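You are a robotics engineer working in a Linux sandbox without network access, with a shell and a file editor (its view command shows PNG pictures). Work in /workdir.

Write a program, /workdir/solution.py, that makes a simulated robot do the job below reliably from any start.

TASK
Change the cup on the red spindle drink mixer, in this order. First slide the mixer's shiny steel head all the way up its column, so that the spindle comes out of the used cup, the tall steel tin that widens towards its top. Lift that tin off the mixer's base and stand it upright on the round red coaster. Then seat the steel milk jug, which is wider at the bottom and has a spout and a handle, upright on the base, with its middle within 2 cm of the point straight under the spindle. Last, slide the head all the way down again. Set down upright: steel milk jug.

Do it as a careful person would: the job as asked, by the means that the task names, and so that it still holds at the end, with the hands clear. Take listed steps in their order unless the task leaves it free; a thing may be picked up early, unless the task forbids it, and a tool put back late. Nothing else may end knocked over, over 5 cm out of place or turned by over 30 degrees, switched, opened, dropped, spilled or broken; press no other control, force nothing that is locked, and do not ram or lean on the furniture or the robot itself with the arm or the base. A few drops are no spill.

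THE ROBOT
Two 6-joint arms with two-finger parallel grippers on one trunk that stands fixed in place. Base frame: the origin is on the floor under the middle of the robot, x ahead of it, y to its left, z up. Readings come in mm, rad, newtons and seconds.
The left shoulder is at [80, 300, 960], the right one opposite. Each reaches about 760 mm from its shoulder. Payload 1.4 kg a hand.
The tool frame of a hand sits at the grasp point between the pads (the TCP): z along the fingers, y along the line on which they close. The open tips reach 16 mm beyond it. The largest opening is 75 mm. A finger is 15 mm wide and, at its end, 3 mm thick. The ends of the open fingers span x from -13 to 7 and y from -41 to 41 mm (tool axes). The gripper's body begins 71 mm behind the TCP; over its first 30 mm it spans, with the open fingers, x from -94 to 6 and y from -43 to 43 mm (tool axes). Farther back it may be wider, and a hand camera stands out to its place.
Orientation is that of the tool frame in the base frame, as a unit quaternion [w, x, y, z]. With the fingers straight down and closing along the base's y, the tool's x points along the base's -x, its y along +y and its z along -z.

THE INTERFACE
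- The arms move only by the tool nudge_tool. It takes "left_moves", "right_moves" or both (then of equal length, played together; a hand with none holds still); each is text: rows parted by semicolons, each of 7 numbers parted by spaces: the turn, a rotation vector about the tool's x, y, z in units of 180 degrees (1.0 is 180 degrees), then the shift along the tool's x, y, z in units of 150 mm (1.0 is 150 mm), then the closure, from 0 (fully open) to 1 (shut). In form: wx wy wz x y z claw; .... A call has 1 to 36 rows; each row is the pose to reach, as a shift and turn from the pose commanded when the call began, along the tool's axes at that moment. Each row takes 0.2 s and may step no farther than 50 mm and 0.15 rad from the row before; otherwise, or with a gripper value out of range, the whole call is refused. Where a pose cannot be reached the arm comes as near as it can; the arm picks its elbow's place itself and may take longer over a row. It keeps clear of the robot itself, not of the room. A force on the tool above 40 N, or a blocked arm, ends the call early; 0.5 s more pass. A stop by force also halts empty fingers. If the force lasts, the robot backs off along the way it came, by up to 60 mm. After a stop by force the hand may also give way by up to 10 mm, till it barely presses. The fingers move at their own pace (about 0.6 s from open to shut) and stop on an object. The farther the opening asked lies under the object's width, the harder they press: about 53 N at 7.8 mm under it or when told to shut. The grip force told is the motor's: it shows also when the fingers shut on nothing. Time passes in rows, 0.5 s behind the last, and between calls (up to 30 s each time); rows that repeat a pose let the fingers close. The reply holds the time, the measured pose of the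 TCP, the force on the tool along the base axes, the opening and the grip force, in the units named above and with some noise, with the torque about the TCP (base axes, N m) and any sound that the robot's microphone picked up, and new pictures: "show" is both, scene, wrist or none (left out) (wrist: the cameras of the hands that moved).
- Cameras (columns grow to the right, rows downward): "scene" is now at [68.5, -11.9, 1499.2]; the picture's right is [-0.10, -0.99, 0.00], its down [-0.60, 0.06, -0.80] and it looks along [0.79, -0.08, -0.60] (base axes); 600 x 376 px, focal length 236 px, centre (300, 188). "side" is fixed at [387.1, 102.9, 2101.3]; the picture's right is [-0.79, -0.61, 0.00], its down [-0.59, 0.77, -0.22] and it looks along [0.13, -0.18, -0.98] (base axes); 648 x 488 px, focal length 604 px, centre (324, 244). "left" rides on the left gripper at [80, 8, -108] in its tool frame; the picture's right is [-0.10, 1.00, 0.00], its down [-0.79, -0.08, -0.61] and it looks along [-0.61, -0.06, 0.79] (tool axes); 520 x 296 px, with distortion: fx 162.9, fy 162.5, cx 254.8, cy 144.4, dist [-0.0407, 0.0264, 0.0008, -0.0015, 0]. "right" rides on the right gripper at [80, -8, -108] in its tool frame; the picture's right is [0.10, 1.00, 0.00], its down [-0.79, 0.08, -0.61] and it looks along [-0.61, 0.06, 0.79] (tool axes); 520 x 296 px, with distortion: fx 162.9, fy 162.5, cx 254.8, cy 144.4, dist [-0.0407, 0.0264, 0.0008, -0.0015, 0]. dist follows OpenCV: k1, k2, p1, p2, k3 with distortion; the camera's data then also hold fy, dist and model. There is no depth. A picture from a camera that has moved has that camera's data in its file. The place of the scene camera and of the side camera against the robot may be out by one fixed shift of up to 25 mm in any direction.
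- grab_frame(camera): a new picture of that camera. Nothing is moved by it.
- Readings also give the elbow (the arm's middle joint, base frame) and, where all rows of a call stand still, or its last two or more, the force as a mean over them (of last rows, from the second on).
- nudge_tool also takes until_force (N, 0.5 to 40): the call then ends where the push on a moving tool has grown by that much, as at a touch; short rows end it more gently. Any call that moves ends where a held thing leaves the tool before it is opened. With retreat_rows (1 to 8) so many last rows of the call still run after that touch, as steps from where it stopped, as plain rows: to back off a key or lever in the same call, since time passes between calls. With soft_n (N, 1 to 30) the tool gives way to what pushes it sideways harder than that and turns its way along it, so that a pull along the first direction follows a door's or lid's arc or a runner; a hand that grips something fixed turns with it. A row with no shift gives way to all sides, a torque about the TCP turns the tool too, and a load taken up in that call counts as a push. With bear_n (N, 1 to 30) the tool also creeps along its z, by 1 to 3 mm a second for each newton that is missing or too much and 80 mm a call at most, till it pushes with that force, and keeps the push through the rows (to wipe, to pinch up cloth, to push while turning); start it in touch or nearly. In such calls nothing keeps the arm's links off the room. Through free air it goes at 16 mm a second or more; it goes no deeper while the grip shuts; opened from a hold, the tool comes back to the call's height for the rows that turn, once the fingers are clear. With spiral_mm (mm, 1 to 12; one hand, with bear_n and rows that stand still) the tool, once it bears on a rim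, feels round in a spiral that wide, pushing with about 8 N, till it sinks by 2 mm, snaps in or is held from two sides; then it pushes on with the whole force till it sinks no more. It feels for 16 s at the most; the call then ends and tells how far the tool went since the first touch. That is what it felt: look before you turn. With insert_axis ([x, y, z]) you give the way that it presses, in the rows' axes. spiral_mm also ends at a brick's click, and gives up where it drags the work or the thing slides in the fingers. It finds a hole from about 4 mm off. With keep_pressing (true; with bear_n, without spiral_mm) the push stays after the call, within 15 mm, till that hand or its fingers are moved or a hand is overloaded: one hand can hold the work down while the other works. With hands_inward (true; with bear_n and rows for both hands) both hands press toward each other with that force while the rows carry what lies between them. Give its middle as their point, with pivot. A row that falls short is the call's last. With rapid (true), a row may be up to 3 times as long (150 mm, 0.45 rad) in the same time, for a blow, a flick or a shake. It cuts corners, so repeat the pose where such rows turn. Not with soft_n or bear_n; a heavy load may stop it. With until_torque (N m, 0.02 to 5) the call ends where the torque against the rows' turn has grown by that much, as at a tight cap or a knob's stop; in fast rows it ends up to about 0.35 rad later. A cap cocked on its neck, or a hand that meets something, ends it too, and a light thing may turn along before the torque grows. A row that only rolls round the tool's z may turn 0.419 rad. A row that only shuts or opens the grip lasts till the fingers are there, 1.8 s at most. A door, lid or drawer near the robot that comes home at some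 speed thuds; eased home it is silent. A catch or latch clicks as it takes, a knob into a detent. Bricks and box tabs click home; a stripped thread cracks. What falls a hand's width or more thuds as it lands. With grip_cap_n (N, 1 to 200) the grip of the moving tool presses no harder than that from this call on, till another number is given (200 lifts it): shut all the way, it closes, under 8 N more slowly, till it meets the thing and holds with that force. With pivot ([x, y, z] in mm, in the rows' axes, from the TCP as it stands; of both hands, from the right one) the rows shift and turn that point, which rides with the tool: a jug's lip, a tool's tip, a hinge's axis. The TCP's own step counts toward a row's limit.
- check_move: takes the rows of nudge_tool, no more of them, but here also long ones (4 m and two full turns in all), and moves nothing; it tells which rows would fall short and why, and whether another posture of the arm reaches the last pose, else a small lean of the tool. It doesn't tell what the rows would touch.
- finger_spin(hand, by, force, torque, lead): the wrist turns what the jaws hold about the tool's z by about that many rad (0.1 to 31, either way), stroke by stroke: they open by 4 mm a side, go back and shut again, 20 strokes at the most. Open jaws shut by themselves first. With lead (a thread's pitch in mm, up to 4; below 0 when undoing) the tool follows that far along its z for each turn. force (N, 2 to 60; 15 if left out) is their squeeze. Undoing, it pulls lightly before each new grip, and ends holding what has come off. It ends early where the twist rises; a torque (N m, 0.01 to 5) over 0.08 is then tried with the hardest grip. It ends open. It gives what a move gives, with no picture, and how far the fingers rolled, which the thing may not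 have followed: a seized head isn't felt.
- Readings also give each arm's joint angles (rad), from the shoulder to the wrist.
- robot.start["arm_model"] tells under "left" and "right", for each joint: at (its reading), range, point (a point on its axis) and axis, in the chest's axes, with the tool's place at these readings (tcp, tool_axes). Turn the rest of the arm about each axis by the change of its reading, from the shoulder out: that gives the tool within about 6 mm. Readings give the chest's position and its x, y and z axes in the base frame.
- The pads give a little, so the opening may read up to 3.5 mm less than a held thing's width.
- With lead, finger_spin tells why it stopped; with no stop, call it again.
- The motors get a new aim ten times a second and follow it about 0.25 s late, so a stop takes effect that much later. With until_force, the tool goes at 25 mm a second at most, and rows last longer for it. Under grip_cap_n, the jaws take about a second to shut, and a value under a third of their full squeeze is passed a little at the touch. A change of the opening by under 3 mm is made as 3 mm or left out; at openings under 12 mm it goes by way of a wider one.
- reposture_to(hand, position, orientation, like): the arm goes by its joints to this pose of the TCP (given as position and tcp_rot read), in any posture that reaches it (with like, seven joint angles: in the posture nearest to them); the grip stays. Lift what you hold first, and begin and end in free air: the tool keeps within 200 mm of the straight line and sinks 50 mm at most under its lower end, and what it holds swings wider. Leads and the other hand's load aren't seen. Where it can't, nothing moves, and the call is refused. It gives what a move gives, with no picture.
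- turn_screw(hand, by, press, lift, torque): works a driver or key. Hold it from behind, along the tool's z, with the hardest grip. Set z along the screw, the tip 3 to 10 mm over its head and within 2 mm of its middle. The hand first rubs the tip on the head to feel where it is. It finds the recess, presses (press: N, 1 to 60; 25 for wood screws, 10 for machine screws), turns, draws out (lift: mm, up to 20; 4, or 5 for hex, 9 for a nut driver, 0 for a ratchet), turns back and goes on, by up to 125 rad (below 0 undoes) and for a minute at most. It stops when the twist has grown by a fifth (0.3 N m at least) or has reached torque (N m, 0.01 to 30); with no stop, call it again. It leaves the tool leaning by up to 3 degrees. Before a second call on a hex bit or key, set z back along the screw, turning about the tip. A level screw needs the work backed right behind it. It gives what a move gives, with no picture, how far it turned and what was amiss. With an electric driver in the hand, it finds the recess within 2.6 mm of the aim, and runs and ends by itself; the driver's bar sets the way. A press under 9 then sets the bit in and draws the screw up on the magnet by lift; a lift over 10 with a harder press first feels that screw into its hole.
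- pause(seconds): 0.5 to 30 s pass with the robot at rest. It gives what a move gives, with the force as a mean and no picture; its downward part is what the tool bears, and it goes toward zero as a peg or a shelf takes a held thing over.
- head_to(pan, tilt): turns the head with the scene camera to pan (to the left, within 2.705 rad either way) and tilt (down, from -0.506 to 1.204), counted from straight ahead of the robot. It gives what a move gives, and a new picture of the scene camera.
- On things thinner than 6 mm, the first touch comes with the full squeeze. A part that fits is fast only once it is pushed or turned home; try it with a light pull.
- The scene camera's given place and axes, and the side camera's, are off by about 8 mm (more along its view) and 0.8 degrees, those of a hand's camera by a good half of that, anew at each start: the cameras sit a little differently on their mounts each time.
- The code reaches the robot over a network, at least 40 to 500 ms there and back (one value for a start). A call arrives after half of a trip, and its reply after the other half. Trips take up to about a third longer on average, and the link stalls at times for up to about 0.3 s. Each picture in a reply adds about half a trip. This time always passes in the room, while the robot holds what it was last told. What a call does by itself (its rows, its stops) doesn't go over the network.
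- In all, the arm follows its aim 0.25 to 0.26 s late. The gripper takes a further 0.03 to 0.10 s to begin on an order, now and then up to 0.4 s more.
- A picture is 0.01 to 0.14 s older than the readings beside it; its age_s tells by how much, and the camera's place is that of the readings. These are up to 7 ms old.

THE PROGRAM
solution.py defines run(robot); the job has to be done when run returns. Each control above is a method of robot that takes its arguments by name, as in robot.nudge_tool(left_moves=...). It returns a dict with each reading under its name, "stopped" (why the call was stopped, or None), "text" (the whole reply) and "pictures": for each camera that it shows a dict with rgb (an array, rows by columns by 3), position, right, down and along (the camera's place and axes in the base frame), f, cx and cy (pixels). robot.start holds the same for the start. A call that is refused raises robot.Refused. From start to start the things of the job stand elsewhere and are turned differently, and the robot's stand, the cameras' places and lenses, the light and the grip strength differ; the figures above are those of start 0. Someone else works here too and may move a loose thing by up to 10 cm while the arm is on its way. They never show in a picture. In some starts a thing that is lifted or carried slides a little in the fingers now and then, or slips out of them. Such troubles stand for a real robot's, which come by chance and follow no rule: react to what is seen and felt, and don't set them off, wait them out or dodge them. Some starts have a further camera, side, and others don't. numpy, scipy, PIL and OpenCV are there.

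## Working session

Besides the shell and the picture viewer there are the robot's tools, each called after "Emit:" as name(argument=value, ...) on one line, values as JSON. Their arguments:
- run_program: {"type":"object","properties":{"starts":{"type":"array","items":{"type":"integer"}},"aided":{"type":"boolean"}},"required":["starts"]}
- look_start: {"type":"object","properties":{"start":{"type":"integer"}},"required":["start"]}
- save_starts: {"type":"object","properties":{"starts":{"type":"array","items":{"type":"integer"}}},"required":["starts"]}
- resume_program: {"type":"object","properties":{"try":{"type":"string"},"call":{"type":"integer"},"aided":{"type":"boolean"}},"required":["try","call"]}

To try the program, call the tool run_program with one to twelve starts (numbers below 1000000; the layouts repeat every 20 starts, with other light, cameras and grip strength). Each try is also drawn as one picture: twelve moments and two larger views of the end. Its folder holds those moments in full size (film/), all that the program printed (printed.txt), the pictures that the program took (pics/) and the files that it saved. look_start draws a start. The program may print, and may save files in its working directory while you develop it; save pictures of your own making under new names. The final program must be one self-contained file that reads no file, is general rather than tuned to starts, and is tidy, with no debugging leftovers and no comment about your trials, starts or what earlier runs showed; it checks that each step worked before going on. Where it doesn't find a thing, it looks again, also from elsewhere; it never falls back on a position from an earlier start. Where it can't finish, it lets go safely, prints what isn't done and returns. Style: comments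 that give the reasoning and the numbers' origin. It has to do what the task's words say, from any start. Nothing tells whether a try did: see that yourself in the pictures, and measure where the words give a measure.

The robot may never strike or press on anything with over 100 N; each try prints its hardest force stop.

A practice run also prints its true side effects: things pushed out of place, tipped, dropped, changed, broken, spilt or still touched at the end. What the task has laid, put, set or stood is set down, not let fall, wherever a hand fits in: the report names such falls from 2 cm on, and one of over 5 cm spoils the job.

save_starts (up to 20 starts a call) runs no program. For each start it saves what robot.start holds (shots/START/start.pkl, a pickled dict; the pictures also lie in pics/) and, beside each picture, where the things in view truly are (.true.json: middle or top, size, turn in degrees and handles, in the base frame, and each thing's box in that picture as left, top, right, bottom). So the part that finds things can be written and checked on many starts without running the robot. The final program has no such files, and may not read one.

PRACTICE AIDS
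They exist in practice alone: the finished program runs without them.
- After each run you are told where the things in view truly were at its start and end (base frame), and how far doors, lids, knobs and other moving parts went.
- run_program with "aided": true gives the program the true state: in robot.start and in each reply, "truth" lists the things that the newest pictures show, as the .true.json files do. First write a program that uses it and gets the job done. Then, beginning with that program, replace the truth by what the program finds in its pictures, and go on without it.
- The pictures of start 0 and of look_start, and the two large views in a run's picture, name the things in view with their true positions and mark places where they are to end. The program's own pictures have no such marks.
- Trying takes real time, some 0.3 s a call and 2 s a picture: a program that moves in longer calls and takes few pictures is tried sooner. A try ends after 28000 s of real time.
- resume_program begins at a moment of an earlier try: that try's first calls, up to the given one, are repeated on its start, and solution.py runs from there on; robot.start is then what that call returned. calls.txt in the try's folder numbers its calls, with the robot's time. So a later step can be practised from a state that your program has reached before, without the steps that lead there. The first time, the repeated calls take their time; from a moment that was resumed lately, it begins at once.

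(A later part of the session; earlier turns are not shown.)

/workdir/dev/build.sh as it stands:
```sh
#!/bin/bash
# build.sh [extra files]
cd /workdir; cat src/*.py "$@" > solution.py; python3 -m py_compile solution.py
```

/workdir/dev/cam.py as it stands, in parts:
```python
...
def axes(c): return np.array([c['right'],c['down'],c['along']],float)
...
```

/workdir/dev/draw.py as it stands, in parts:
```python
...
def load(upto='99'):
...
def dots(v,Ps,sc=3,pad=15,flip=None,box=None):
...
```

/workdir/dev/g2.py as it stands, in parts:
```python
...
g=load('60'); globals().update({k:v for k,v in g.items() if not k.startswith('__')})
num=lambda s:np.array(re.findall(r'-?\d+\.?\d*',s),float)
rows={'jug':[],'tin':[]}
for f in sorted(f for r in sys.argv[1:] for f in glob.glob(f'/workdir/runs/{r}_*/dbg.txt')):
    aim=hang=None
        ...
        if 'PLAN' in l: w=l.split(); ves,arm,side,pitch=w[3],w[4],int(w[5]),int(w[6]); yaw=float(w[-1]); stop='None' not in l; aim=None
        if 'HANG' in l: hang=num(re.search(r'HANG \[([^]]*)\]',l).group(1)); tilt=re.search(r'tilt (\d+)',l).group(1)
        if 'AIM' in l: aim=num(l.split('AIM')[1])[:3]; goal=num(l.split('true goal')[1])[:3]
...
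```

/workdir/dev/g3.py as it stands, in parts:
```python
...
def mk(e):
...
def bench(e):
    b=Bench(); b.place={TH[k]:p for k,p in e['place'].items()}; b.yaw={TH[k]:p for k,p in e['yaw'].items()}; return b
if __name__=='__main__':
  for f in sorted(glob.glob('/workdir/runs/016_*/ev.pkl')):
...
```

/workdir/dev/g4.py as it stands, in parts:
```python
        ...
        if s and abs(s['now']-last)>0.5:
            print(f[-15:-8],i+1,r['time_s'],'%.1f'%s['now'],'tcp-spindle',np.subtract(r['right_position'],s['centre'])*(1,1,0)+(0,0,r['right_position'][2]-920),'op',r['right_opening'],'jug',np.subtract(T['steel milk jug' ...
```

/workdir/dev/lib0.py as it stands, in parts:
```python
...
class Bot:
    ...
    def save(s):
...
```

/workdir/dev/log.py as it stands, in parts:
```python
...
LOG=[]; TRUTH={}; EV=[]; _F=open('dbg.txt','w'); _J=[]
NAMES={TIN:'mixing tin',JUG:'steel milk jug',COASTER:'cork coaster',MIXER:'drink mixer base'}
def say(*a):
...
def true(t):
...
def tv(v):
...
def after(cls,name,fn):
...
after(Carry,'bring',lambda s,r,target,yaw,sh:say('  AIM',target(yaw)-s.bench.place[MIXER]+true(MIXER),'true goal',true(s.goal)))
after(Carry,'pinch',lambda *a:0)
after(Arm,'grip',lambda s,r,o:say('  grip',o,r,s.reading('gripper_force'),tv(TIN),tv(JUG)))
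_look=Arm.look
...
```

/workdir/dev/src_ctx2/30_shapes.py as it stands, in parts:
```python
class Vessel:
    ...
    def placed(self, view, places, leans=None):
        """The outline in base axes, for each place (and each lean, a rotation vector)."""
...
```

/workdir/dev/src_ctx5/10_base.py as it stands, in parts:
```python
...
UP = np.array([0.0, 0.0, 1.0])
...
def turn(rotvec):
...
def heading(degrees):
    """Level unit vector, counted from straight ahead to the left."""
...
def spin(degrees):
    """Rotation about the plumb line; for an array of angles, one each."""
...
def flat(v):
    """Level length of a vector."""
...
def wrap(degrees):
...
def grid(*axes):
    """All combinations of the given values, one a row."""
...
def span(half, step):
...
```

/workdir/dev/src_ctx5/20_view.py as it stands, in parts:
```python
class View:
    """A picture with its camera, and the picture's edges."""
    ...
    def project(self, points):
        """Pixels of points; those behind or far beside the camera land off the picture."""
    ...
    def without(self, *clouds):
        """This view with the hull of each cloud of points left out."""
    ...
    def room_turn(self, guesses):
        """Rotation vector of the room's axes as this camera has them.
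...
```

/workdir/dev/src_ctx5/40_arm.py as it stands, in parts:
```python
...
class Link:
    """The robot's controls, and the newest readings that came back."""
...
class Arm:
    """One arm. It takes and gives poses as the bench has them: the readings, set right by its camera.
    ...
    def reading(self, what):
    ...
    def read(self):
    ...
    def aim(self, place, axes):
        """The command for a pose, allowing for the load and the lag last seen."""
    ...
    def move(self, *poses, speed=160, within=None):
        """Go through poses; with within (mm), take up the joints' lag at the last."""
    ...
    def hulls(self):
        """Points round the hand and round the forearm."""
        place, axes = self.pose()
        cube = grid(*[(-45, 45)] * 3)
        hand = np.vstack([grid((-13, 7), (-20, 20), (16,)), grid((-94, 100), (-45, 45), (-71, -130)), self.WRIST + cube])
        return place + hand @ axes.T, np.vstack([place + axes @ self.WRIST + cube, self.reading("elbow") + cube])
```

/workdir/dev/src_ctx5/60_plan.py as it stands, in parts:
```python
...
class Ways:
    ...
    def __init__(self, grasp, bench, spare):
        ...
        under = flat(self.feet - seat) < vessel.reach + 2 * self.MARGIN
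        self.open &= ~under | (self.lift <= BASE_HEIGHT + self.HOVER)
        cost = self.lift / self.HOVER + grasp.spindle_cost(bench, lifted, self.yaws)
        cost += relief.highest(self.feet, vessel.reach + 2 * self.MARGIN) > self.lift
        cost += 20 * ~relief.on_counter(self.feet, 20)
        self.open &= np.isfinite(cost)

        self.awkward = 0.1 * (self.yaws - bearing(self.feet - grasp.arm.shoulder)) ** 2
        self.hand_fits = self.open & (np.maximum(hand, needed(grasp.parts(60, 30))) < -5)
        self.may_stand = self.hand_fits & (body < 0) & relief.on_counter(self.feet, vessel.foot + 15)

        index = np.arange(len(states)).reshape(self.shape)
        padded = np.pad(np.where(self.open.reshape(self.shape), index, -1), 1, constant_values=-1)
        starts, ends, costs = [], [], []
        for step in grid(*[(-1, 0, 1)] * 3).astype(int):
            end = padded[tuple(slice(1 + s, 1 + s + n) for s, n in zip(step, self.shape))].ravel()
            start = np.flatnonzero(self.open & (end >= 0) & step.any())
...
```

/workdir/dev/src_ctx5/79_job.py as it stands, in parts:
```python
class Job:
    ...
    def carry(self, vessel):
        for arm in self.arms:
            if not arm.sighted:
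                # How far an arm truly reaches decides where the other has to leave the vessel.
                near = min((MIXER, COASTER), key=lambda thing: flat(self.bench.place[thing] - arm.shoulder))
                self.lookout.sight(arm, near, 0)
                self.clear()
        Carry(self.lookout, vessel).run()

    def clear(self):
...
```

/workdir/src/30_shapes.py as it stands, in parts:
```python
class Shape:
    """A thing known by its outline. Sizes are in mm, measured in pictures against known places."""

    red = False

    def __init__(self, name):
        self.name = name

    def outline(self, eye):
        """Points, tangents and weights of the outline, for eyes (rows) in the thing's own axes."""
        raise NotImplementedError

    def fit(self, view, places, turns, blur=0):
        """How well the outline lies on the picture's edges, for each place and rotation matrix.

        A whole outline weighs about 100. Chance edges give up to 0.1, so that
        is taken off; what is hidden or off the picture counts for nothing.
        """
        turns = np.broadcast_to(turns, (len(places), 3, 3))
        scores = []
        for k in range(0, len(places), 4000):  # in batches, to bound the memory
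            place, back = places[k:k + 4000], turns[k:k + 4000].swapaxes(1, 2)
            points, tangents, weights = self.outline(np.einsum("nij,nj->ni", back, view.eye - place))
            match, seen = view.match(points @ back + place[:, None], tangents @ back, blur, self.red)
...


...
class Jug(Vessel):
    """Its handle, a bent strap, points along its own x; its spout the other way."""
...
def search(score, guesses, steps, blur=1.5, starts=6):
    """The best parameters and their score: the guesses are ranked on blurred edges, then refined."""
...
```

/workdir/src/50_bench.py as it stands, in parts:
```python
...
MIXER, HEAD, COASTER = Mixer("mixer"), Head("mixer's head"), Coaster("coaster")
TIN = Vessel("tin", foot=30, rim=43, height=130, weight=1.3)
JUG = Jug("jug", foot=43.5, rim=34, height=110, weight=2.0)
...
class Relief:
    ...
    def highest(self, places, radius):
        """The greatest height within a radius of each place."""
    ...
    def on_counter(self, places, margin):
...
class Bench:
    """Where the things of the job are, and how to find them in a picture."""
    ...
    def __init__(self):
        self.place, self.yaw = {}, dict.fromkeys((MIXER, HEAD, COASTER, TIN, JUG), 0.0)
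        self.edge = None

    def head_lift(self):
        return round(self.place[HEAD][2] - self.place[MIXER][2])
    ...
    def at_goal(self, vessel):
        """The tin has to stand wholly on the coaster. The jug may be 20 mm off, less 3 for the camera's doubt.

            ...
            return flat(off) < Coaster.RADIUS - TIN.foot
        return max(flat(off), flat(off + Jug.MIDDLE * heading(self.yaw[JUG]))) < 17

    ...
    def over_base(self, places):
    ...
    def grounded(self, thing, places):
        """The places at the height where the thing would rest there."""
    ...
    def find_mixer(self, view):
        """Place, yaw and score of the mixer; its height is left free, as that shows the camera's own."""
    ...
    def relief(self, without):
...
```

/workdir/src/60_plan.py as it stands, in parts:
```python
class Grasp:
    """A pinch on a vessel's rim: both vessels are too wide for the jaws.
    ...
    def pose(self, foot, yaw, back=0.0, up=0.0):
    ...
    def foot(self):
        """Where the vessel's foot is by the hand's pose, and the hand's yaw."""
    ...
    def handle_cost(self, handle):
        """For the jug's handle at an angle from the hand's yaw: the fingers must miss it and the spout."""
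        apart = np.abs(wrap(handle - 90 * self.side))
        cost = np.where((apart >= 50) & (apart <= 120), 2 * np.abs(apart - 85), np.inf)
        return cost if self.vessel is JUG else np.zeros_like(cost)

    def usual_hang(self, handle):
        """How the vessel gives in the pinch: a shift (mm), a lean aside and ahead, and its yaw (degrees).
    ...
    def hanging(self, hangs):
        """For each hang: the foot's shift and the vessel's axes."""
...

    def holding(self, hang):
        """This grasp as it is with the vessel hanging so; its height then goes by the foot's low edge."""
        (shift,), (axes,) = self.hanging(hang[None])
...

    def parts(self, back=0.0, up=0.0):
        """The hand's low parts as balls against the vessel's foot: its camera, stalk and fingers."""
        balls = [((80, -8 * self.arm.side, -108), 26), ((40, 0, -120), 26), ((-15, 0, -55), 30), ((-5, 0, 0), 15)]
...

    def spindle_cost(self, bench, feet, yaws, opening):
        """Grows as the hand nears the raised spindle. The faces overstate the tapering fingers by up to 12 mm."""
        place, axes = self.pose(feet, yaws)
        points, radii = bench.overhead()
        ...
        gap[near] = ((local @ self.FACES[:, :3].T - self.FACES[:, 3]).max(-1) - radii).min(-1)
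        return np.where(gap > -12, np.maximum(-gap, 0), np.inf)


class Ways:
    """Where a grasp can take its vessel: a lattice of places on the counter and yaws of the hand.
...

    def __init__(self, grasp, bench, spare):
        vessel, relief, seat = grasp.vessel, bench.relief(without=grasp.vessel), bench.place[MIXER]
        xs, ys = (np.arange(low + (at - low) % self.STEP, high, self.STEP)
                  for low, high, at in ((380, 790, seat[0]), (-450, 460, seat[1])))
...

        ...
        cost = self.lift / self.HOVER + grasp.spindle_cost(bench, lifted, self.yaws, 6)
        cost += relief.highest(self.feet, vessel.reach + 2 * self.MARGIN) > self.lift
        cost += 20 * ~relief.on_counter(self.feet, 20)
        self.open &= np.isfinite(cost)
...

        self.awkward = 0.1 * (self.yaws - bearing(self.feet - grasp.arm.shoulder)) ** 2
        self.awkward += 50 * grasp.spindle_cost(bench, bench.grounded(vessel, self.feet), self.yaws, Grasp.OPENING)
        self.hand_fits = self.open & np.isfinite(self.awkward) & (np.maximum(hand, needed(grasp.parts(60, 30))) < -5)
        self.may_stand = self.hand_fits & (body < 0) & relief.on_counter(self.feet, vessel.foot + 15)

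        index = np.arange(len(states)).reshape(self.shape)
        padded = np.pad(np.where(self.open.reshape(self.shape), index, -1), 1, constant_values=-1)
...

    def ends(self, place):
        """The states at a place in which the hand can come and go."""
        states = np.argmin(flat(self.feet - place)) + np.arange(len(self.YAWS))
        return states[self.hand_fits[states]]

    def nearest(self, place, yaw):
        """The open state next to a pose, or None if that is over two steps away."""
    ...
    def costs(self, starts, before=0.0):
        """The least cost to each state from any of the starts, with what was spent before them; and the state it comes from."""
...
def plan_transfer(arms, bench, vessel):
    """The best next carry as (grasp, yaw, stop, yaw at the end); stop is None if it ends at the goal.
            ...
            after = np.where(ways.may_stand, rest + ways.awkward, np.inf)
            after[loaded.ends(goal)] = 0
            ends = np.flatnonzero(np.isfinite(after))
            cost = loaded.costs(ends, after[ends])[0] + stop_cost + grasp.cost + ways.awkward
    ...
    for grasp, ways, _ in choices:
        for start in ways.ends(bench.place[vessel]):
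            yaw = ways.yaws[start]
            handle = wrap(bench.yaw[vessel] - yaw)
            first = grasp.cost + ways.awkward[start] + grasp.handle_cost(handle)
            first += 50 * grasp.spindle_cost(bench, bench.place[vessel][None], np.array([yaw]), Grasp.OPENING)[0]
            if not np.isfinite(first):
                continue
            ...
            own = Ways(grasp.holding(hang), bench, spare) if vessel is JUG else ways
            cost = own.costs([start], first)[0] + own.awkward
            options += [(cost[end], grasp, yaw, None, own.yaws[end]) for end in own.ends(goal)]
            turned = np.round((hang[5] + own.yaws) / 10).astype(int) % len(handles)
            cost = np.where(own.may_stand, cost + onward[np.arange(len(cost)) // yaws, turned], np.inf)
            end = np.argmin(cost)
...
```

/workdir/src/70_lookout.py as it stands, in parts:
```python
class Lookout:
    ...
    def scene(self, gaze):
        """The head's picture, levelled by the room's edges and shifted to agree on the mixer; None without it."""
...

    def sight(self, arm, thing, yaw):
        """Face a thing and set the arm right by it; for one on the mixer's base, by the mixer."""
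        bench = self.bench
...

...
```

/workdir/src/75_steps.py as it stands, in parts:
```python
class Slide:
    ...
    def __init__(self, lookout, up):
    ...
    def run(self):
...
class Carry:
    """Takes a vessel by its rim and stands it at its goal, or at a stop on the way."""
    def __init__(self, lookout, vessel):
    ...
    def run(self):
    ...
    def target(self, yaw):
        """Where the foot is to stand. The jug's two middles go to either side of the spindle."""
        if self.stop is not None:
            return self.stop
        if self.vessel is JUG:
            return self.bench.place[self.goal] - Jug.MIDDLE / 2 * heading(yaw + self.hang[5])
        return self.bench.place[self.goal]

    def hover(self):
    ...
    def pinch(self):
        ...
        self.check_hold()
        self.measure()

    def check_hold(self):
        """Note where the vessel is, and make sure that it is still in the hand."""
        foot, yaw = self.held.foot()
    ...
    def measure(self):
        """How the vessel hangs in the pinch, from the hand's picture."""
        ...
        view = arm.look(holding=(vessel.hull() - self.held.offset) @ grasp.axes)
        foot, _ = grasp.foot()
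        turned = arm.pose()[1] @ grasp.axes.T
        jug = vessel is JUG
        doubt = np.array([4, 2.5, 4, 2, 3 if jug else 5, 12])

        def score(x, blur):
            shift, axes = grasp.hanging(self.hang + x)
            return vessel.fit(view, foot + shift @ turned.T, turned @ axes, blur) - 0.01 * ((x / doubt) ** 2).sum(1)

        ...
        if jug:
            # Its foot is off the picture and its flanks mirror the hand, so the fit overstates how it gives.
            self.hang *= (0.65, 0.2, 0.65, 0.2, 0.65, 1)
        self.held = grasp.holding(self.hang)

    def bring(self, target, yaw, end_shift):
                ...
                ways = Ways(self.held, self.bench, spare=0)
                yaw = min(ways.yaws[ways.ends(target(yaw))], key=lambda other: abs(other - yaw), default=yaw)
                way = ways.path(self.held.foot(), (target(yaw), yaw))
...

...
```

```bash
cd /workdir; cat > dev/g5.py <<'EOF'
# collect jug placements: last watch picture and last measure
from g3 import *
import re
num=lambda s:np.array(re.findall(r'-?\d+\.?\d*',s),float)
out=[]
for f in sorted(f for r in sys.argv[1:] for f in glob.glob(f'/workdir/runs/{r}_*/dbg.txt')):
    d=f[:-7]; L=pickle.load(open(d+'log.pkl','rb')); EV=pickle.load(open(d+'ev.pkl','rb')); cal=None; aim=None
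    for l in open(f):
        if 'PLAN' in l: w=l.split(); ves,arm,side,pitch=w[3],w[4],int(w[5]),int(w[6]); yaw=float(w[-1]); stop='None' not in l; aim=None; hs=[]
        if 'HANG' in l: hs.append((int(l.split()[1]),num(re.search(r'HANG \[([^]]*)\]',l).group(1))))
        if 'AIM' in l: aim=num(l.split('AIM')[1])[:3]
        if 'let_go' in l and aim is not None and ves=='jug':
            fin=num(l.split('T[')[1])
            if cal is None:
                v=View(next(r for r in L if r['control']=='head_to')['pictures']['scene']); lv=turn(v.room_turn(np.radians(grid(*[span(2,2)]*3)))); v.axes=v.axes@lv
                seat,_,_=Bench().find_mixer(v); cal=lv,(seat[2]-920)*UP
            i,hang=hs[-1]; k=max(j for j in range(i) if L[j]['control']=='head_to')
            v=View(L[k]['pictures']['scene']); v.axes=v.axes@cal[0]; v.eye=v.eye-cal[1]
            es=[[e for e in EV if e['kind']=='look' and e['i']==j][0] for j,_ in hs]
            out.append(dict(name=d[-12:-1],side=side,pitch=pitch,hangs=[h for _,h in hs],es=es,scene=v.__dict__,r={a:b for a,b in L[k].items() if a!='pictures'},aim=aim,fin=fin,stop=stop)); aim=None
pickle.dump(out,open('/tmp/jugs.pkl','wb')); print(len(out))
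EOF
python3 dev/g5.py 016 018; cat > dev/g6.py <<'EOF'
from g3 import *
D=pickle.load(open('/tmp/jugs.pkl','rb')); ims=[]
for d in D[:24]:
    v=mk(dict(v=d['scene'])); e=d['es'][-1]; P=e['place']['jug']; u=v.project(P+55*UP).astype(int)
    ims.append(dots(v,np.zeros((1,3)),sc=4,box=(u[0]-32,u[1]-32,u[0]+32,u[1]+32)))
save('/tmp/a.png',col([row(ims[k:k+6]) for k in range(0,24,6)]))
EOF
python3 dev/g6.py
```

```text
26
```

View /tmp/a.png

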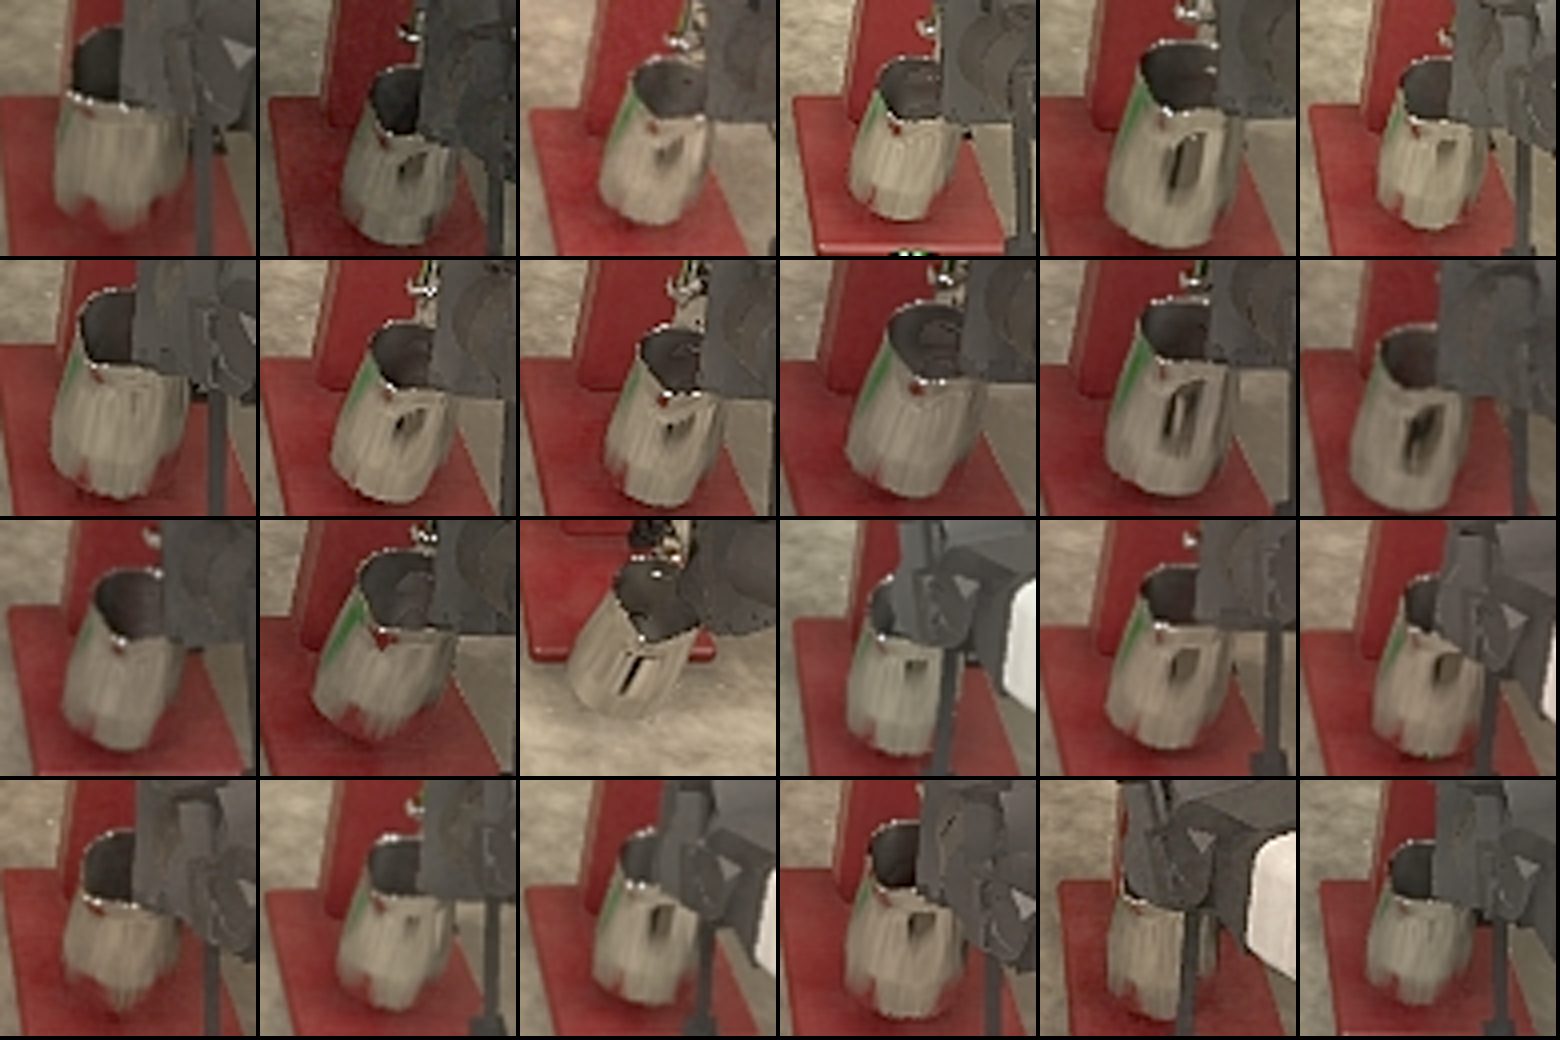

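```bash
cd /workdir; cat > dev/g7.py <<'EOF'
from g3 import *
D=[d for d in pickle.load(open('/tmp/jugs.pkl','rb')) if not d['stop']]
def fit(d,k,doubt,shape=JUG,h0=None):
    e=d['es'][k]; v=mk(e)
    class A: side=-1; pose=lambda s:e['pose']
    gr=Grasp(A(),JUG,d['side'],d['pitch']); foot,yaw=gr.foot(); turned=e['pose'][1]@gr.axes.T
    h=gr.usual_hang(d['hangs'][0][5]+5) if h0 is None else h0
    def score(x,blur):
        sh,ax=gr.hanging(h+x); return shape.fit(v,foot+sh@turned.T,turned@ax,blur)-0.01*((x/doubt)**2).sum(1)
    x,s=search(score,grid(span(12,4),span(4,2),span(9,3),span(2,2),span(9,3),span(16,8)),(2,1,2,1,2,4),starts=4)
    return h+x,s,gr,yaw
if __name__=='__main__':
    R=[]
    for d in D:
        hs=[fit(d,k,np.array([4,2.5,4,2,3,12])) for k in (0,-1)]; gr,yaw=hs[1][2:]
        used=gr.hanging(d['hangs'][-1][None])[0][0]; true=used+spin(-yaw)@(d['fin'][:3]-d['aim'])
        ms=[gr.hanging(h[0][None])[0][0] for h in hs]; T=d['es'][-1]['T']['steel milk jug']
        print(d['name'],d['pitch'],'true',true[:2],'tilt',T['tilt'],'m',ms[0][:2],ms[1][:2],hs[0][0],hs[1][0],'%.2f %.2f'%(hs[0][1],hs[1][1]),'handle err %.0f rel %.0f'%(wrap(yaw+hs[1][0][5]-T['yaw']),wrap(d['fin'][4]-yaw-hs[1][0][5])),flush=True)
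        R.append(np.r_[true[:2],T['tilt'],ms[0][:2],ms[1][:2],hs[0][0],hs[1][0]])
    np.save('/tmp/R.npy',R)
EOF
python3 dev/g7.py | sed -E 's/ +/ /g; s/\[ /[/g'; python3 - <<'EOF'
import numpy as np
R=np.load('/tmp/R.npy'); np.set_printoptions(precision=2,suppress=True)
print('true mean',R[:,:2].mean(0),R[:,:2].std(0))
for name,X in dict(m1=R[:,[3]],m2=R[:,[5]],mean=(R[:,[3]]+R[:,[5]])/2,tilt=R[:,[2]],hang=(R[:,7:12]+R[:,13:18])/2).items():
    A=np.c_[np.ones(len(R)),X]; c=np.linalg.lstsq(A,R[:,0],rcond=None)[0]; print(name,c,(R[:,0]-A@c).std())
A=np.c_[np.ones(len(R)),(R[:,4]+R[:,6])/2]; c=np.linalg.lstsq(A,R[:,1],rcond=None)[0]; print('y',c,(R[:,1]-A@c).std())
EOF
```

```text
016_start60 25 true [26. -0.7] tilt 9 m [19. -1.] [21.5 3.8] [3. 1.2 -5.5 -1.2 -9. -51. ] [5.5 3.8 -6. 0. -9. -40. ] 0.21 0.22 handle err 11 rel -23
016_start62 25 true [9.6 0.1] tilt 5 m [17.6 5.4] [16.5 5.4] [3.5 1. -7.5 2.5 -8. -31. ] [1.5 1. -7.5 2.5 -8.5 -31. ] 0.22 0.22 handle err -1 rel -3
016_start63 25 true [8. -3.1] tilt 5 m [3.6 -2.2] [14.7 5.7] [0. 0. -4. -1.2 -2. -31. ] [5. 1.8 -3. 2.2 -5.5 -38. ] 0.22 0.26 handle err -4 rel 3
016_start64 25 true [15.5 3.7] tilt 7 m [17.1 5.4] [19.1 5.4] [3. 2.8 -3. 1.5 -8. -38. ] [1.5 2.8 -2. 1.5 -10. -34. ] 0.27 0.28 handle err 2 rel -9
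016_start65 25 true [1.9 -1.2] tilt 3 m [11. 3.4] [6.2 6.7] [3. 3. -0.5 0.2 -4.5 -39. ] [0. 2.2 -3. 2.5 -3.5 -39. ] 0.21 0.23 handle err -2 rel -4
016_start66 25 true [12.4 -2.5] tilt 6 m [11.6 6. ] [18.2 1.8] [4.5 2.5 -3.5 2. -4. -35. ] [4. 0.5 -6. 0.8 -8. -34. ] 0.25 0.25 handle err -0 rel 0
016_start67 25 true [16. 2.7] tilt 7 m [14.9 2.7] [20.9 3.9] [2.5 2.8 -5. 0. -7. -40. ] [5. 3. -3. 0.5 -9. -36. ] 0.24 0.25 handle err 0 rel -7
016_start69 25 true [8.9 -3.3] tilt 5 m [17.3 5.7] [13.5 8.3] [4. 3. -7. 1.5 -7.5 -35. ] [3. 1.8 -9.5 3.8 -6. -35. ] 0.24 0.24 handle err -5 rel -2
016_start69 25 true [8.7 0.7] tilt 4 m [17.7 5.5] [10.9 0.3] [1. 1.5 -8.5 2.2 -9.5 -23. ] [2. 0.8 -10. -0.2 -5. -23. ] 0.18 0.18 handle err -4 rel 0
016_start70 25 true [11.2 -4.3] tilt 8 m [22.3 1.3] [11.7 3.8] [5.5 0. -1.5 0.8 -9.5 -35. ] [5.5 0.2 -7. 2. -3.5 -28. ] 0.22 0.23 handle err -5 rel 4
016_start70 25 true [5.2 -5.6] tilt 1 m [7.6 -1.4] [2.5 -1.6] [4. -0.5 -2. -0.5 -2. -32. ] [-2. -0.2 -3. -0.8 -2.5 -32. ] 0.21 0.24 handle err -1 rel -0
018_start72 25 true [3.3 1.9] tilt 1 m [7.2 11. ] [11.8 5.1] [-2.5 4. -10. 4. -5.5 -44. ] [3. 2. -7.5 1.8 -5. -38. ] 0.11 0.10 handle err -10 rel 7
018_start72 25 true [8.1 7.2] tilt 5 m [15.3 9.5] [13.3 10.2] [3. 4.2 -6.5 3. -7. -45. ] [1. 4.5 -7.5 3.2 -7. -46. ] 0.16 0.17 handle err -16 rel 3
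018_start73 25 true [21.9 -1.4] tilt 11 m [24.2 0.9] [22. 2.8] [6.5 0.5 -4.5 0.2 -10. -31. ] [7. -0.2 -6.5 1.8 -8.5 -31. ] 0.24 0.24 handle err 0 rel -6
018_start75 25 true [15. 2.8] tilt 5 m [19.9 5.3] [14.8 3.6] [4. 1.8 -9. 2. -9. -30. ] [1.5 2.8 -7.5 0.5 -7.5 -30. ] 0.21 0.24 handle err -0 rel -11
018_start76 25 true [20.4 -3.7] tilt 5 m [17.1 -0.9] [5.8 -1.8] [2. -0.5 -4. -0.2 -8.5 -34. ] [0.5 -0.5 -7. -0.8 -3. -33. ] 0.24 0.23 handle err 0 rel -8
018_start76 20 true [9.1 -2.9] tilt 4 m [10.2 3.8] [12. 5.6] [4. 2.5 -3. 0.8 -3.5 -37. ] [4. 2.5 -4.5 1.8 -4.5 -37. ] 0.22 0.23 handle err -4 rel 0
018_start77 25 true [27. -0.5] tilt 8 m [24.6 2.5] [25.2 2.1] [9.5 2.5 -3. 0. -8.5 -35. ] [4. 0.8 -3.5 0.8 -12. -45. ] 0.23 0.25 handle err 1 rel -14
018_start78 25 true [18.7 -6.4] tilt 7 m [16.1 -4.1] [13.4 -3.2] [4.5 -2.8 -2.5 -0.8 -6.5 -45. ] [4.5 -1. -3. -1.2 -5. -39. ] 0.26 0.24 handle err 0 rel -7
018_start78 20 true [14.3 -2.1] tilt 4 m [11.5 -2.4] [12.3 1.9] [3.5 -2. -3. -0.2 -4.5 -35. ] [7. 1. -2. 0.5 -3. -39. ] 0.19 0.19 handle err -5 rel -5
018_start79 20 true [18.8 -2.8] tilt 4 m [8.8 -1.1] [11.4 0.5] [3.5 0.2 -5.5 -0.8 -3. -26. ] [2.5 -1.8 -2.5 1.2 -5. -36. ] 0.24 0.22 handle err 1 rel -11
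018_start80 25 true [13.1 2.8] tilt 6 m [18.1 8.6] [13.9 8.5] [0.5 4.2 -5. 2.5 -10. -31. ] [-1. 3.2 -7.5 3. -8.5 -31. ] 0.25 0.22 handle err 1 rel -16
018_start81 25 true [22.8 2.1] tilt 5 m [16. 1.7] [20. 4.] [4.5 -1. -2. 1.5 -6.5 -33. ] [5. 0. -5.5 2.2 -8.5 -37. ] 0.23 0.24 handle err 1 rel -7
018_start82 25 true [6.6 2.4] tilt 2 m [3.7 7.1] [3.8 4.1] [1. 4. 2. 1.8 -1.5 -30. ] [-1.5 3.2 0. 0.5 -3. -30. ] 0.15 0.19 handle err -0 rel -1
018_start83 25 true [21.1 -6.6] tilt 8 m [13.1 0.6] [15.9 -2. ] [6. -0.8 -3.5 0.8 -4. -46. ] [2.5 -0.2 -1.5 -1. -7.5 -37. ] 0.15 0.20 handle err 17 rel -29
true mean [13.75 -0.83] [6.83 3.37]
m1 [3.52 0.7 ] 5.590055755196637
m2 [2.41 0.81] 5.127546788031217
mean [0.02 0.96] 4.9012402532120865
tilt [2.29 2.12] 4.668783308922148
hang [ 3.8   0.54 -0.85  0.53 -2.26 -2.23] 3.202885789722876
y [-3.24  0.76] 2.2444524579303398
```

```bash
cd /workdir; cat > dev/g8.py <<'EOF'
from g7 import *
R=np.load('/tmp/R.npy'); E=[]; ims=[]
for d,r in zip(D,R):
    e=d['es'][-1]; hang=(r[7:13]+r[13:19])/2; hang[[1,3]]-=(2,1.2)
    class A: side=-1; pose=lambda s:e['pose']
    gr=Grasp(A(),JUG,d['side'],d['pitch']); foot,yaw=gr.foot(); turned=e['pose'][1]@gr.axes.T
    (sh,),(ax,)=gr.hanging(hang[None]); P=foot+turned@sh; Rj=turned@ax
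    T=e['T']; m=e['place']['mixer']-np.array(T['drink mixer base']['top']); tc=np.array(T['steel milk jug']['centre'])-16*heading(T['steel milk jug']['yaw'])+m
    v=mk(dict(v=d['scene'])); place,axes=e['pose']
    hand=np.vstack([grid((-13,7),(-8,8),(16,)),grid((-94,10),(-45,45),(-71,-130))]); stalk=grid((0,100),(-20,4),(-100,-130))
    v=v.without(place+hand@axes.T,place+stalk@axes.T)
    doubt=np.array([6,5,3,2.5])
    def score(x,blur):
        lean=turn(np.radians(x[:,3:])*turned[:,1]); mid=P+Rj@(55*UP)
        return JUG.fit(v,mid+x[:,:3]-lean@Rj@(55*UP),lean@Rj,blur)-0.01*((x/doubt)**2).sum(1)
    x,s=search(score,grid(span(15,3),span(12,3),[0],[0]),(2,2,1,1),blur=0.7,starts=3)
    e0=(P+Rj@(55*UP)-tc); print(d['name'],'arm',e0,'head',e0+x[:3],x[3],'%.2f'%s,flush=True); E.append(np.r_[e0,e0+x[:3]])
E=np.array(E); print(E.mean(0),E.std(0))
EOF
python3 dev/g8.py | sed -E 's/ +/ /g; s/\[ /[/g'
```

```text
016_start60 arm [-8.4 -0.3 -5.3] head [-3.9 2.7 -3.6] 0.25 0.12
016_start62 arm [10.3 1.4 0.7] head [0.3 0.4 -2.3] 0.75 0.11
016_start63 arm [4.6 0.2 -0.8] head [2.1 -0.8 -1.1] -0.25 0.25
016_start64 arm [2.9 -3.5 2.9] head [-1.1 0.5 0.9] 0.5 0.22
016_start65 arm [9.9 2.7 1.4] head [1.9 1.2 -0.1] 2.25 0.22
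016_start66 arm [5.3 -0.5 0.6] head [2.3 2. -0.9] 0.0 0.14
016_start67 arm [1. -3.7 -2.2] head [4. -0.2 -3.2] 0.25 0.23
016_start69 arm [10.3 2.7 -0.1] head [1.8 -0.3 -2.1] 0.75 0.18
016_start69 arm [6.4 1.5 5.2] head [-2.6 0.5 3.2] 1.25 0.18
016_start70 arm [6.2 3. -1.8] head [1.2 -0.5 -3. ] 0.5 0.19
016_start70 arm [2.8 1.4 -1.3] head [1.3 -0.6 -1.1] 1.75 0.19
018_start72 arm [7.2 -0. -0.3] head [2.7 -0. -2.1] 2.25 0.23
018_start72 arm [7.7 -4.2 -1.6] head [2.7 -1.2 -3.1] 0.25 0.24
018_start73 arm [-1.3 -1.7 -7.1] head [4.7 -1.7 -5.6] -0.75 0.18
018_start75 arm [3.6 -1.5 -2.1] head [1.6 -0.5 -2.3] 0.0 0.07
018_start76 arm [-1.4 -1.1 -7.1] head [5.6 -2.1 -5.3] 1.0 0.18
018_start76 arm [6.6 2.4 2.8] head [-0.4 1.4 1.3] -0.25 0.06
018_start77 arm [-2.3 -1.5 -1.6] head [1.7 -0.5 -1.1] -0.25 0.15
018_start78 arm [1.3 2. -0.2] head [1.8 -0.5 0.3] -0.5 0.18
018_start78 arm [1. -0.6 0.6] head [2. 0.4 0.4] 0.0 0.09
018_start79 arm [0.5 -0.5 -0. ] head [0.5 0.5 -1. ] -1.5 0.14
018_start80 arm [2.6 0.8 1.2] head [0.1 -0.7 0.7] -0.25 0.05
018_start81 arm [-1.9 -3.6 2.7] head [0.1 1.4 2.2] -0.75 0.15
018_start82 arm [-2.6 2.3 -2.1] head [-5.1 0.3 -2.3] 0.5 0.19
018_start83 arm [-11.6 -2.8 -3. ] head [0.9 2.2 0. ] 1.25 0.12
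[2.4 -0.2 -0.7 1.1 0.2 -1.2] [5.3 2.2 2.9 2.4 1.2 2.1]
```

```bash
cd /workdir; python3 - <<'EOF'
s=open('dev/g8.py').read()
s=s.replace("print(d['name'],'arm',e0,'head',e0+x[:3],x[3],'%.2f'%s,flush=True); E.append(np.r_[e0,e0+x[:3]])","a=r[:2]-sh[:2]; b=a-(spin(-yaw)@x[:3])[:2]; c=b+(np.radians(x[3])*55,0); print(d['name'],'final err plain',a,'with head',b,c,flush=True); E.append(np.r_[a,b,c])")
open('dev/g8.py','w').write(s)
EOF
python3 dev/g8.py | sed -E 's/ +/ /g; s/\[ /[/g' | tail -26
```

```text
016_start60 final err plain [5.7 2. ] with head [1.8 -1.7] [2. -1.7]
016_start62 final err plain [-7.5 -1.2] with head [2.2 1.5] [2.9 1.5]
016_start63 final err plain [-1.2 -0.7] with head [1.3 0.3] [1.1 0.3]
016_start64 final err plain [-2.7 2.4] with head [1.3 -1.6] [1.8 -1.6]
016_start65 final err plain [-6.7 -2.2] with head [1.3 -0.6] [3.5 -0.6]
016_start66 final err plain [-2.5 -2.3] with head [0.9 -4.3] [0.9 -4.3]
016_start67 final err plain [-1.9 3.5] with head [-4.3 -0.5] [-4.1 -0.5]
016_start69 final err plain [-6.5 -6.2] with head [1.4 -1.9] [2.1 -1.9]
016_start69 final err plain [-5.7 1.9] with head [3. 4.5] [4.2 4.5]
016_start70 final err plain [-5.9 -2.7] with head [-1.5 1.6] [-1.1 1.6]
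016_start70 final err plain [0.2 0.1] with head [1.3 2.3] [3. 2.3]
018_start72 final err plain [-6.2 -2. ] with head [-1.8 -1.5] [0.4 -1.5]
018_start72 final err plain [-6.2 1.4] with head [-1.2 -1.6] [-1. -1.6]
018_start73 final err plain [-1.3 0.8] with head [-7.2 -0.2] [-7.9 -0.2]
018_start75 final err plain [-2.4 2.5] with head [-0.1 2.3] [-0.1 2.3]
018_start76 final err plain [8.8 1.9] with head [1.8 1.7] [2.7 1.7]
018_start76 final err plain [-2. -3.5] with head [4.2 -0.2] [4. -0.2]
018_start77 final err plain [2.1 1.3] with head [-1.7 -0.3] [-1.9 -0.3]
018_start78 final err plain [3.9 1.4] with head [3. 3.7] [2.5 3.7]
018_start78 final err plain [2.4 2.3] with head [1.8 1. ] [1.8 1. ]
018_start79 final err plain [8.7 1.6] with head [8.9 0.7] [7.4 0.7]
018_start80 final err plain [-2.9 -1.7] with head [-1.1 0.6] [-1.4 0.6]
018_start81 final err plain [4.8 3.4] with head [3.6 -1.8] [2.8 -1.8]
018_start82 final err plain [2.9 0.9] with head [5. 3.3] [5.5 3.3]
018_start83 final err plain [6.6 -1.7] with head [-4.7 -9.1] [-3.5 -9.1]
[-0.6 0.1 0.8 -0.1 1.1 -0.1] [4.9 2.4 3.3 2.7 3.2 2.7]
```

```bash
cd /workdir; python3 - <<'EOF'
def sub(f,a,b,n=1):
    s=open(f).read()
    assert s.count(a)==n,(f,a,s.count(a))
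    open(f,'w').write(s.replace(a,b))
f='src/60_plan.py'
sub(f,'''        """Grows as the hand nears the raised spindle. The faces overstate the tapering fingers by up to 12 mm."""
''','''        """Grows as the hand nears the raised spindle. The faces overstate the fingers by about 5 mm,
        and the soft arm gives way to a brush of 12 more."""
''')
sub(f,"np.where(gap > -12, np.maximum(-gap, 0), np.inf)","np.where(gap > -17, np.minimum(gap, 0) ** 2 / 6, np.inf)")
sub(f,'''    def parts(self, back=0.0, up=0.0):
''','''    def aim(self, goal, yaw):
        """Where the foot is to stand. The jug's two middles go to either side of the spindle; across
        that line there is room for 5 mm toward the hand, which keeps the fingers off the agitator."""
        if self.handle is None:
            return goal + 0 * heading(yaw)
        across = 5 * self.side * np.sign(heading(self.handle)[0])
        return goal + spin(yaw + self.handle) @ (-Jug.MIDDLE / 2, across, 0)

    def parts(self, back=0.0, up=0.0):
''')
sub(f,'''        cost += relief.highest(self.feet, vessel.reach + 2 * self.MARGIN) > self.lift
''','''        beside = relief.highest(self.feet, vessel.reach + 2 * self.MARGIN)
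        cost += beside > self.lift
''')
sub(f,'''        self.awkward += 50 * grasp.spindle_cost(bench, bench.grounded(vessel, self.feet), self.yaws, Grasp.OPENING)
        self.hand_fits = self.open & np.isfinite(self.awkward) & (np.maximum''','''        self.hand_fits = self.open & (np.maximum''')
sub(f,"self.may_stand = self.hand_fits & (body < 0) & relief","self.may_stand = self.hand_fits & (body < 0) & (beside == 0) & relief")
sub(f,'''    def ends(self, place):
        """The states at a place in which the hand can come and go."""
        states = np.argmin(flat(self.feet - place)) + np.arange(len(self.YAWS))
        return states[self.hand_fits[states]]
''','''    def ends(self, places):
        """The states in which the hand can come and go at a place (or one for each yaw), and what that costs."""
        yaws = self.YAWS.astype(float)
        places = np.broadcast_to(places, (len(yaws), 3))
        states = np.argmin(flat(self.feet - places[:, None]), 1) + np.arange(len(yaws))
        cost = self.awkward[states] + 50 * self.grasp.spindle_cost(self.bench, places, yaws, Grasp.OPENING)
        fits = self.hand_fits[states] & np.isfinite(cost)
        return states[fits], cost[fits]
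''')
sub(f,'''    def __init__(self, grasp, bench, spare):
''','''    def __init__(self, grasp, bench, spare):
        self.grasp, self.bench = grasp, bench
''')
sub(f,'''            after[loaded.ends(goal)] = 0
''','''            ends, cost = loaded.ends(goal)
            after[ends] = cost
''')
sub(f,'''        for start in ways.ends(bench.place[vessel]):
''','''        for start, first in zip(*ways.ends(bench.place[vessel])):
''')
sub(f,'''            first = grasp.cost + ways.awkward[start] + grasp.handle_cost(handle)
            first += 50 * grasp.spindle_cost(bench, bench.place[vessel][None], np.array([yaw]), Grasp.OPENING)[0]
''','''            first += grasp.cost + grasp.handle_cost(handle)
''')
sub(f,'''            cost = own.costs([start], first)[0] + own.awkward
            options += [(cost[end], grasp, yaw, None, own.yaws[end]) for end in own.ends(goal)]
''','''            cost = own.costs([start], first)[0]
            for end, last in zip(*own.ends(own.grasp.aim(goal, Ways.YAWS))):
                options.append((cost[end] + last, grasp, yaw, None, own.yaws[end]))
''')
sub(f,"cost = np.where(own.may_stand, cost + onward[","cost = np.where(own.may_stand, cost + own.awkward + onward[")

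f='src/75_steps.py'
sub(f,'''        if jug:
            # Its foot is off the picture and its flanks mirror the hand, so the fit overstates how it gives.
            self.hang *= (0.65, 0.2, 0.65, 0.2, 0.65, 1)
''','')
sub(f,'''        """Where the foot is to stand. The jug's two middles go to either side of the spindle."""
        if self.stop is not None:
            return self.stop
        if self.vessel is JUG:
            return self.bench.place[self.goal] - Jug.MIDDLE / 2 * heading(yaw + self.hang[5])
        return self.bench.place[self.goal]
''','''        return self.held.aim(self.bench.place[self.goal], yaw) if self.stop is None else self.stop
''')
sub(f,"yaw = min(ways.yaws[ways.ends(target(yaw))], key","yaw = min(ways.yaws[ways.ends(target(yaw))[0]], key")
sub(f,'''        self.measure()
        arm.move(self.held.pose(target(yaw) + 12 * UP, yaw), within=2.5, speed=50)
''','''        self.measure()
        self.lookout.align_held(arm, self.vessel, *self.grasp.placed(self.hang[None]))
        arm.move(self.held.pose(target(yaw) + 12 * UP, yaw), within=2.5, speed=50)
''')
sub(f,'''        foot, _ = grasp.foot()
        turned = arm.pose()[1] @ grasp.axes.T
''','')
sub(f,'''            shift, axes = grasp.hanging(self.hang + x)
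            return vessel.fit(view, foot + shift @ turned.T, turned @ axes, blur) - 0.01''','''            return vessel.fit(view, *grasp.placed(self.hang + x), blur) - 0.01''')
sub('src/60_plan.py','''    def holding(self, hang):
''','''    def placed(self, hangs):
        """For each hang: the vessel's foot and axes on the bench, by the hand's pose."""
        shift, axes = self.hanging(hangs)
        place, tool = self.arm.pose()
        turned = tool @ self.axes.T
        return place + (shift - self.offset) @ turned.T, turned @ axes

    def holding(self, hang):
''')
sub('src/70_lookout.py','''    def sight(self, arm, thing, yaw):
''','''    def align_held(self, arm, vessel, foot, axes):
        """Set an arm right by the vessel that it holds: the head's camera sees that and the goal alike."""
        view = self.scene(self.GAZES[0])
        if view is None:
            return
        view, doubt = view.without(*arm.hulls()), np.array([6, 5, 3])
        shift, score = search(lambda x, blur: vessel.fit(view, foot + x, axes, blur) - 0.01 * ((x / doubt) ** 2).sum(1),
                              grid(span(15, 3), span(12, 3), [0]), (2, 2, 1), blur=0.7, starts=3)
        if score > 0.04:  # the hand hides half of it or more
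            arm.shift = arm.shift - shift

    def sight(self, arm, thing, yaw):
''')
sub('src/40_arm.py','''        """Points round the hand and round the forearm."""
        place, axes = self.pose()
        cube = grid(*[(-45, 45)] * 3)
        hand = np.vstack([grid((-13, 7), (-20, 20), (16,)), grid((-94, 100), (-45, 45), (-71, -130)), self.WRIST + cube])
        return place + hand @ axes.T, np.vstack([place + axes @ self.WRIST + cube, self.reading("elbow") + cube])
''','''        """Points round the shut hand, its camera's stalk, the wrist and the forearm."""
        place, axes = self.pose()
        cube, body = grid(*[(-45, 45)] * 3), grid((-94, 10), (-45, 45), (-71, -130))
        fingers = np.vstack([grid((-13, 7), (-8, 8), (16,)), body])
        stalk = grid((0, 100), np.array([-12, 12]) - 8 * self.side * -1, (-100, -130))
        wrist = np.vstack([body, self.WRIST + cube])
        forearm = np.vstack([place + axes @ self.WRIST + cube, self.reading("elbow") + cube])
        return [place + part @ axes.T for part in (fingers, stalk, wrist)] + [forearm]
''')
sub('src/40_arm.py',"np.array([-12, 12]) - 8 * self.side * -1","8 * self.side + np.array([-12, 12])")
sub('src/50_bench.py',"The jug may be 20 mm off, less 3 for the camera's doubt.","The jug may be 20 mm off, less the camera's doubt.")
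sub('src/50_bench.py',"heading(self.yaw[JUG]))) < 17","heading(self.yaw[JUG]))) < 20 - self.doubt")
sub('src/50_bench.py',"        self.edge = None\n","        self.edge = None\n        self.doubt = 3\n")
sub('src/79_job.py','''        Carry(self.lookout, vessel).run()
''','''        if vessel is JUG and self.bench.over_base(self.bench.place[JUG]):
            # A further grasp has its own risk, so each try at a better seat asks for less margin.
            self.bench.doubt = max(self.bench.doubt - 0.75, 0)
        Carry(self.lookout, vessel).run()
''')
sub('dev/log.py',"after(Carry,'pinch',lambda *a:0)","after(Carry,'pinch',lambda *a:0)\nafter(Lookout,'align_held',lambda s,r,arm,v,foot,axes:say('  HELD shift',arm.shift,'was mid',foot[0]+axes[0][:,2]*v.height/2-s.bench.place[MIXER]+true(MIXER),tv(v)))")
EOF
grep -n "80, -8" src/60_plan.py; dev/build.sh; cat > dev/t3.py <<'EOF'
from draw import *
g=load('60'); globals().update({k:v for k,v in g.items() if not k.startswith('__')})
S=pickle.load(open(f'shots/0/start.pkl','rb'))
class R: start=S
link=Link(R); arms=Arm(link,'left'),Arm(link,'right')
b=Bench(); M=np.array([670,-240,920.]); b.place={MIXER:M,TIN:np.array([527,252,905.]),COASTER:np.array([527,252,905.])}; b.edge=480
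for off,yaw in (((4,-2),-70),((6,-3),-57),((4,3),-40),((-20,-5),-40),((-5,18),-30),((5,-15),-30),((0,0),170),((10,10),20)):
    b.place[JUG]=M+[*off,0]; b.yaw[JUG]=yaw
    try: gr,y1,pl,y2=plan_transfer(arms,b,JUG); print(off,yaw,gr.arm.name,gr.side,gr.pitch,y1,pl,y2,flush=True)
    except Trouble as e: print(off,yaw,e)
EOF
python3 dev/t3.py & python3 dev/t2.py 0 3 10 14; wait
```

```text
89:        balls = [((80, -8 * self.arm.side, -108), 26), ((40, 0, -120), 26), ((-15, 0, -55), 30), ((-5, 0, 0), 15)]
(4, -2) -70 no arm has a clear way for the jug
(6, -3) -57 right -1 20 -20.0 None -10.0
(4, 3) -40 right -1 25 -20.0 None -10.0
0 M[ 670. -140.] J[518.  72.] C[617. 191.] | tin r-1 p25 10>10 [ 520. -230.] n11 h40 5s | tin l+1 p17 -30>-20  n32 h73 6s | jug r-1 p35 30>10  n16 h40 26s
(-20, -5) -40 right -1 35 0.0 None 0.0
(-5, 18) -30 no arm has a clear way for the jug
(5, -15) -30 right -1 25 10.0 None 10.0
3 M[ 670. -240.] J[578.  44.] C[535. 252.] | tin r-1 p35 0>20 [535. -90.] n11 h40 5s | tin l+1 p35 -40>-10  n24 h130 6s | jug r-1 p35 20>10  n20 h40 22s
(0, 0) 170 right -1 20 10.0 None 10.0
(10, 10) 20 no arm has a clear way for the jug
10 M[ 670. -290.] J[ 585. -137.] C[578. 238.] | tin r-1 p35 0>30 [535.  -5.] n27 h130 5s | tin l+1 p45 -30>-10  n17 h25 5s | jug r-1 p35 10>0  n11 h40 18s
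14 M[ 720. -190.] J[568.  67.] C[607. 223.] | tin r-1 p20 10>20 [570. -70.] n11 h40 5s | tin l+1 p25 -30>-10  n21 h130 7s | jug r-1 p25 20>10  n18 h40 27s
```

```bash
cd /workdir; python3 - <<'EOF'
def sub(f,a,b,n=1):
    s=open(f).read()
    assert s.count(a)==n,(f,a,s.count(a))
    open(f,'w').write(s.replace(a,b))
f='src/60_plan.py'
sub(f,"((80, -8 * self.arm.side, -108), 26)","((80, 8 * self.arm.side, -108), 26)")
sub(f,"np.minimum(gap, 0) ** 2 / 6","np.maximum(6 - gap, 0) ** 2 / 10")
sub(f,'''        beside = relief.highest(self.feet, vessel.reach + 2 * self.MARGIN)
        cost += beside > self.lift
''','''        cost += relief.highest(self.feet, vessel.reach + 2 * self.MARGIN) > self.lift
''')
sub(f,'''        self.may_stand = self.hand_fits & (body < 0) & (beside == 0) & relief.on_counter(self.feet, vessel.foot + 15)
''','''        self.may_stand = self.hand_fits & (body < 0) & relief.on_counter(self.feet, vessel.foot + 15)
        self.may_stand &= relief.highest(self.feet, vessel.foot + 2 * self.MARGIN) == 0  # the foot may swing out
''')
sub(f,'''            cost = own.costs([start], first)[0]
''','''            start = own.nearest(bench.place[vessel], yaw)
            if start is None:
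                continue
            cost = own.costs([start], first)[0]
''')
sub(f,"np.where((apart >= 50) & (apart <= 120), 2 * np.abs(apart - 85), np.inf)","np.where((apart >= 42) & (apart <= 120), 2 * np.abs(apart - 85) + 1000 * (apart < 50), np.inf)")
EOF
dev/build.sh; python3 dev/t3.py & python3 dev/t2.py 0 3 10 14; wait
```

```text
(4, -2) -70 right -1 25 -30.0 None -10.0
(6, -3) -57 right -1 20 -20.0 None -10.0
(4, 3) -40 right -1 25 -30.0 None -10.0
0 M[ 670. -140.] J[518.  72.] C[617. 191.] | tin r-1 p25 20>30 [535. -50.] n10 h40 5s | tin l-1 p25 -30>-10  n21 h59 7s | jug r-1 p25 30>10  n16 h40 29s
(-20, -5) -40 right -1 25 0.0 None 0.0
(-5, 18) -30 right -1 25 -20.0 None -10.0
(5, -15) -30 right -1 25 10.0 None 10.0
3 M[ 670. -240.] J[578.  44.] C[535. 252.] | tin r-1 p25 0>20 [ 520. -105.] n11 h40 5s | tin l+1 p35 -40>-10  n25 h130 7s | jug r-1 p25 20>10  n20 h40 25s
(0, 0) 170 right -1 20 20.0 None 20.0
(10, 10) 20 right 1 25 -20.0 None 0.0
10 M[ 670. -290.] J[ 585. -137.] C[578. 238.] | tin r-1 p35 0>30 [535.  -5.] n27 h130 6s | tin l+1 p45 -30>-10  n17 h25 8s | jug r-1 p25 10>0  n11 h40 24s
14 M[ 720. -190.] J[568.  67.] C[607. 223.] | tin r-1 p20 10>20 [ 585. -100.] n10 h40 5s | tin l+1 p25 -30>-10  n23 h130 7s | jug r-1 p25 20>10  n18 h40 25s
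```

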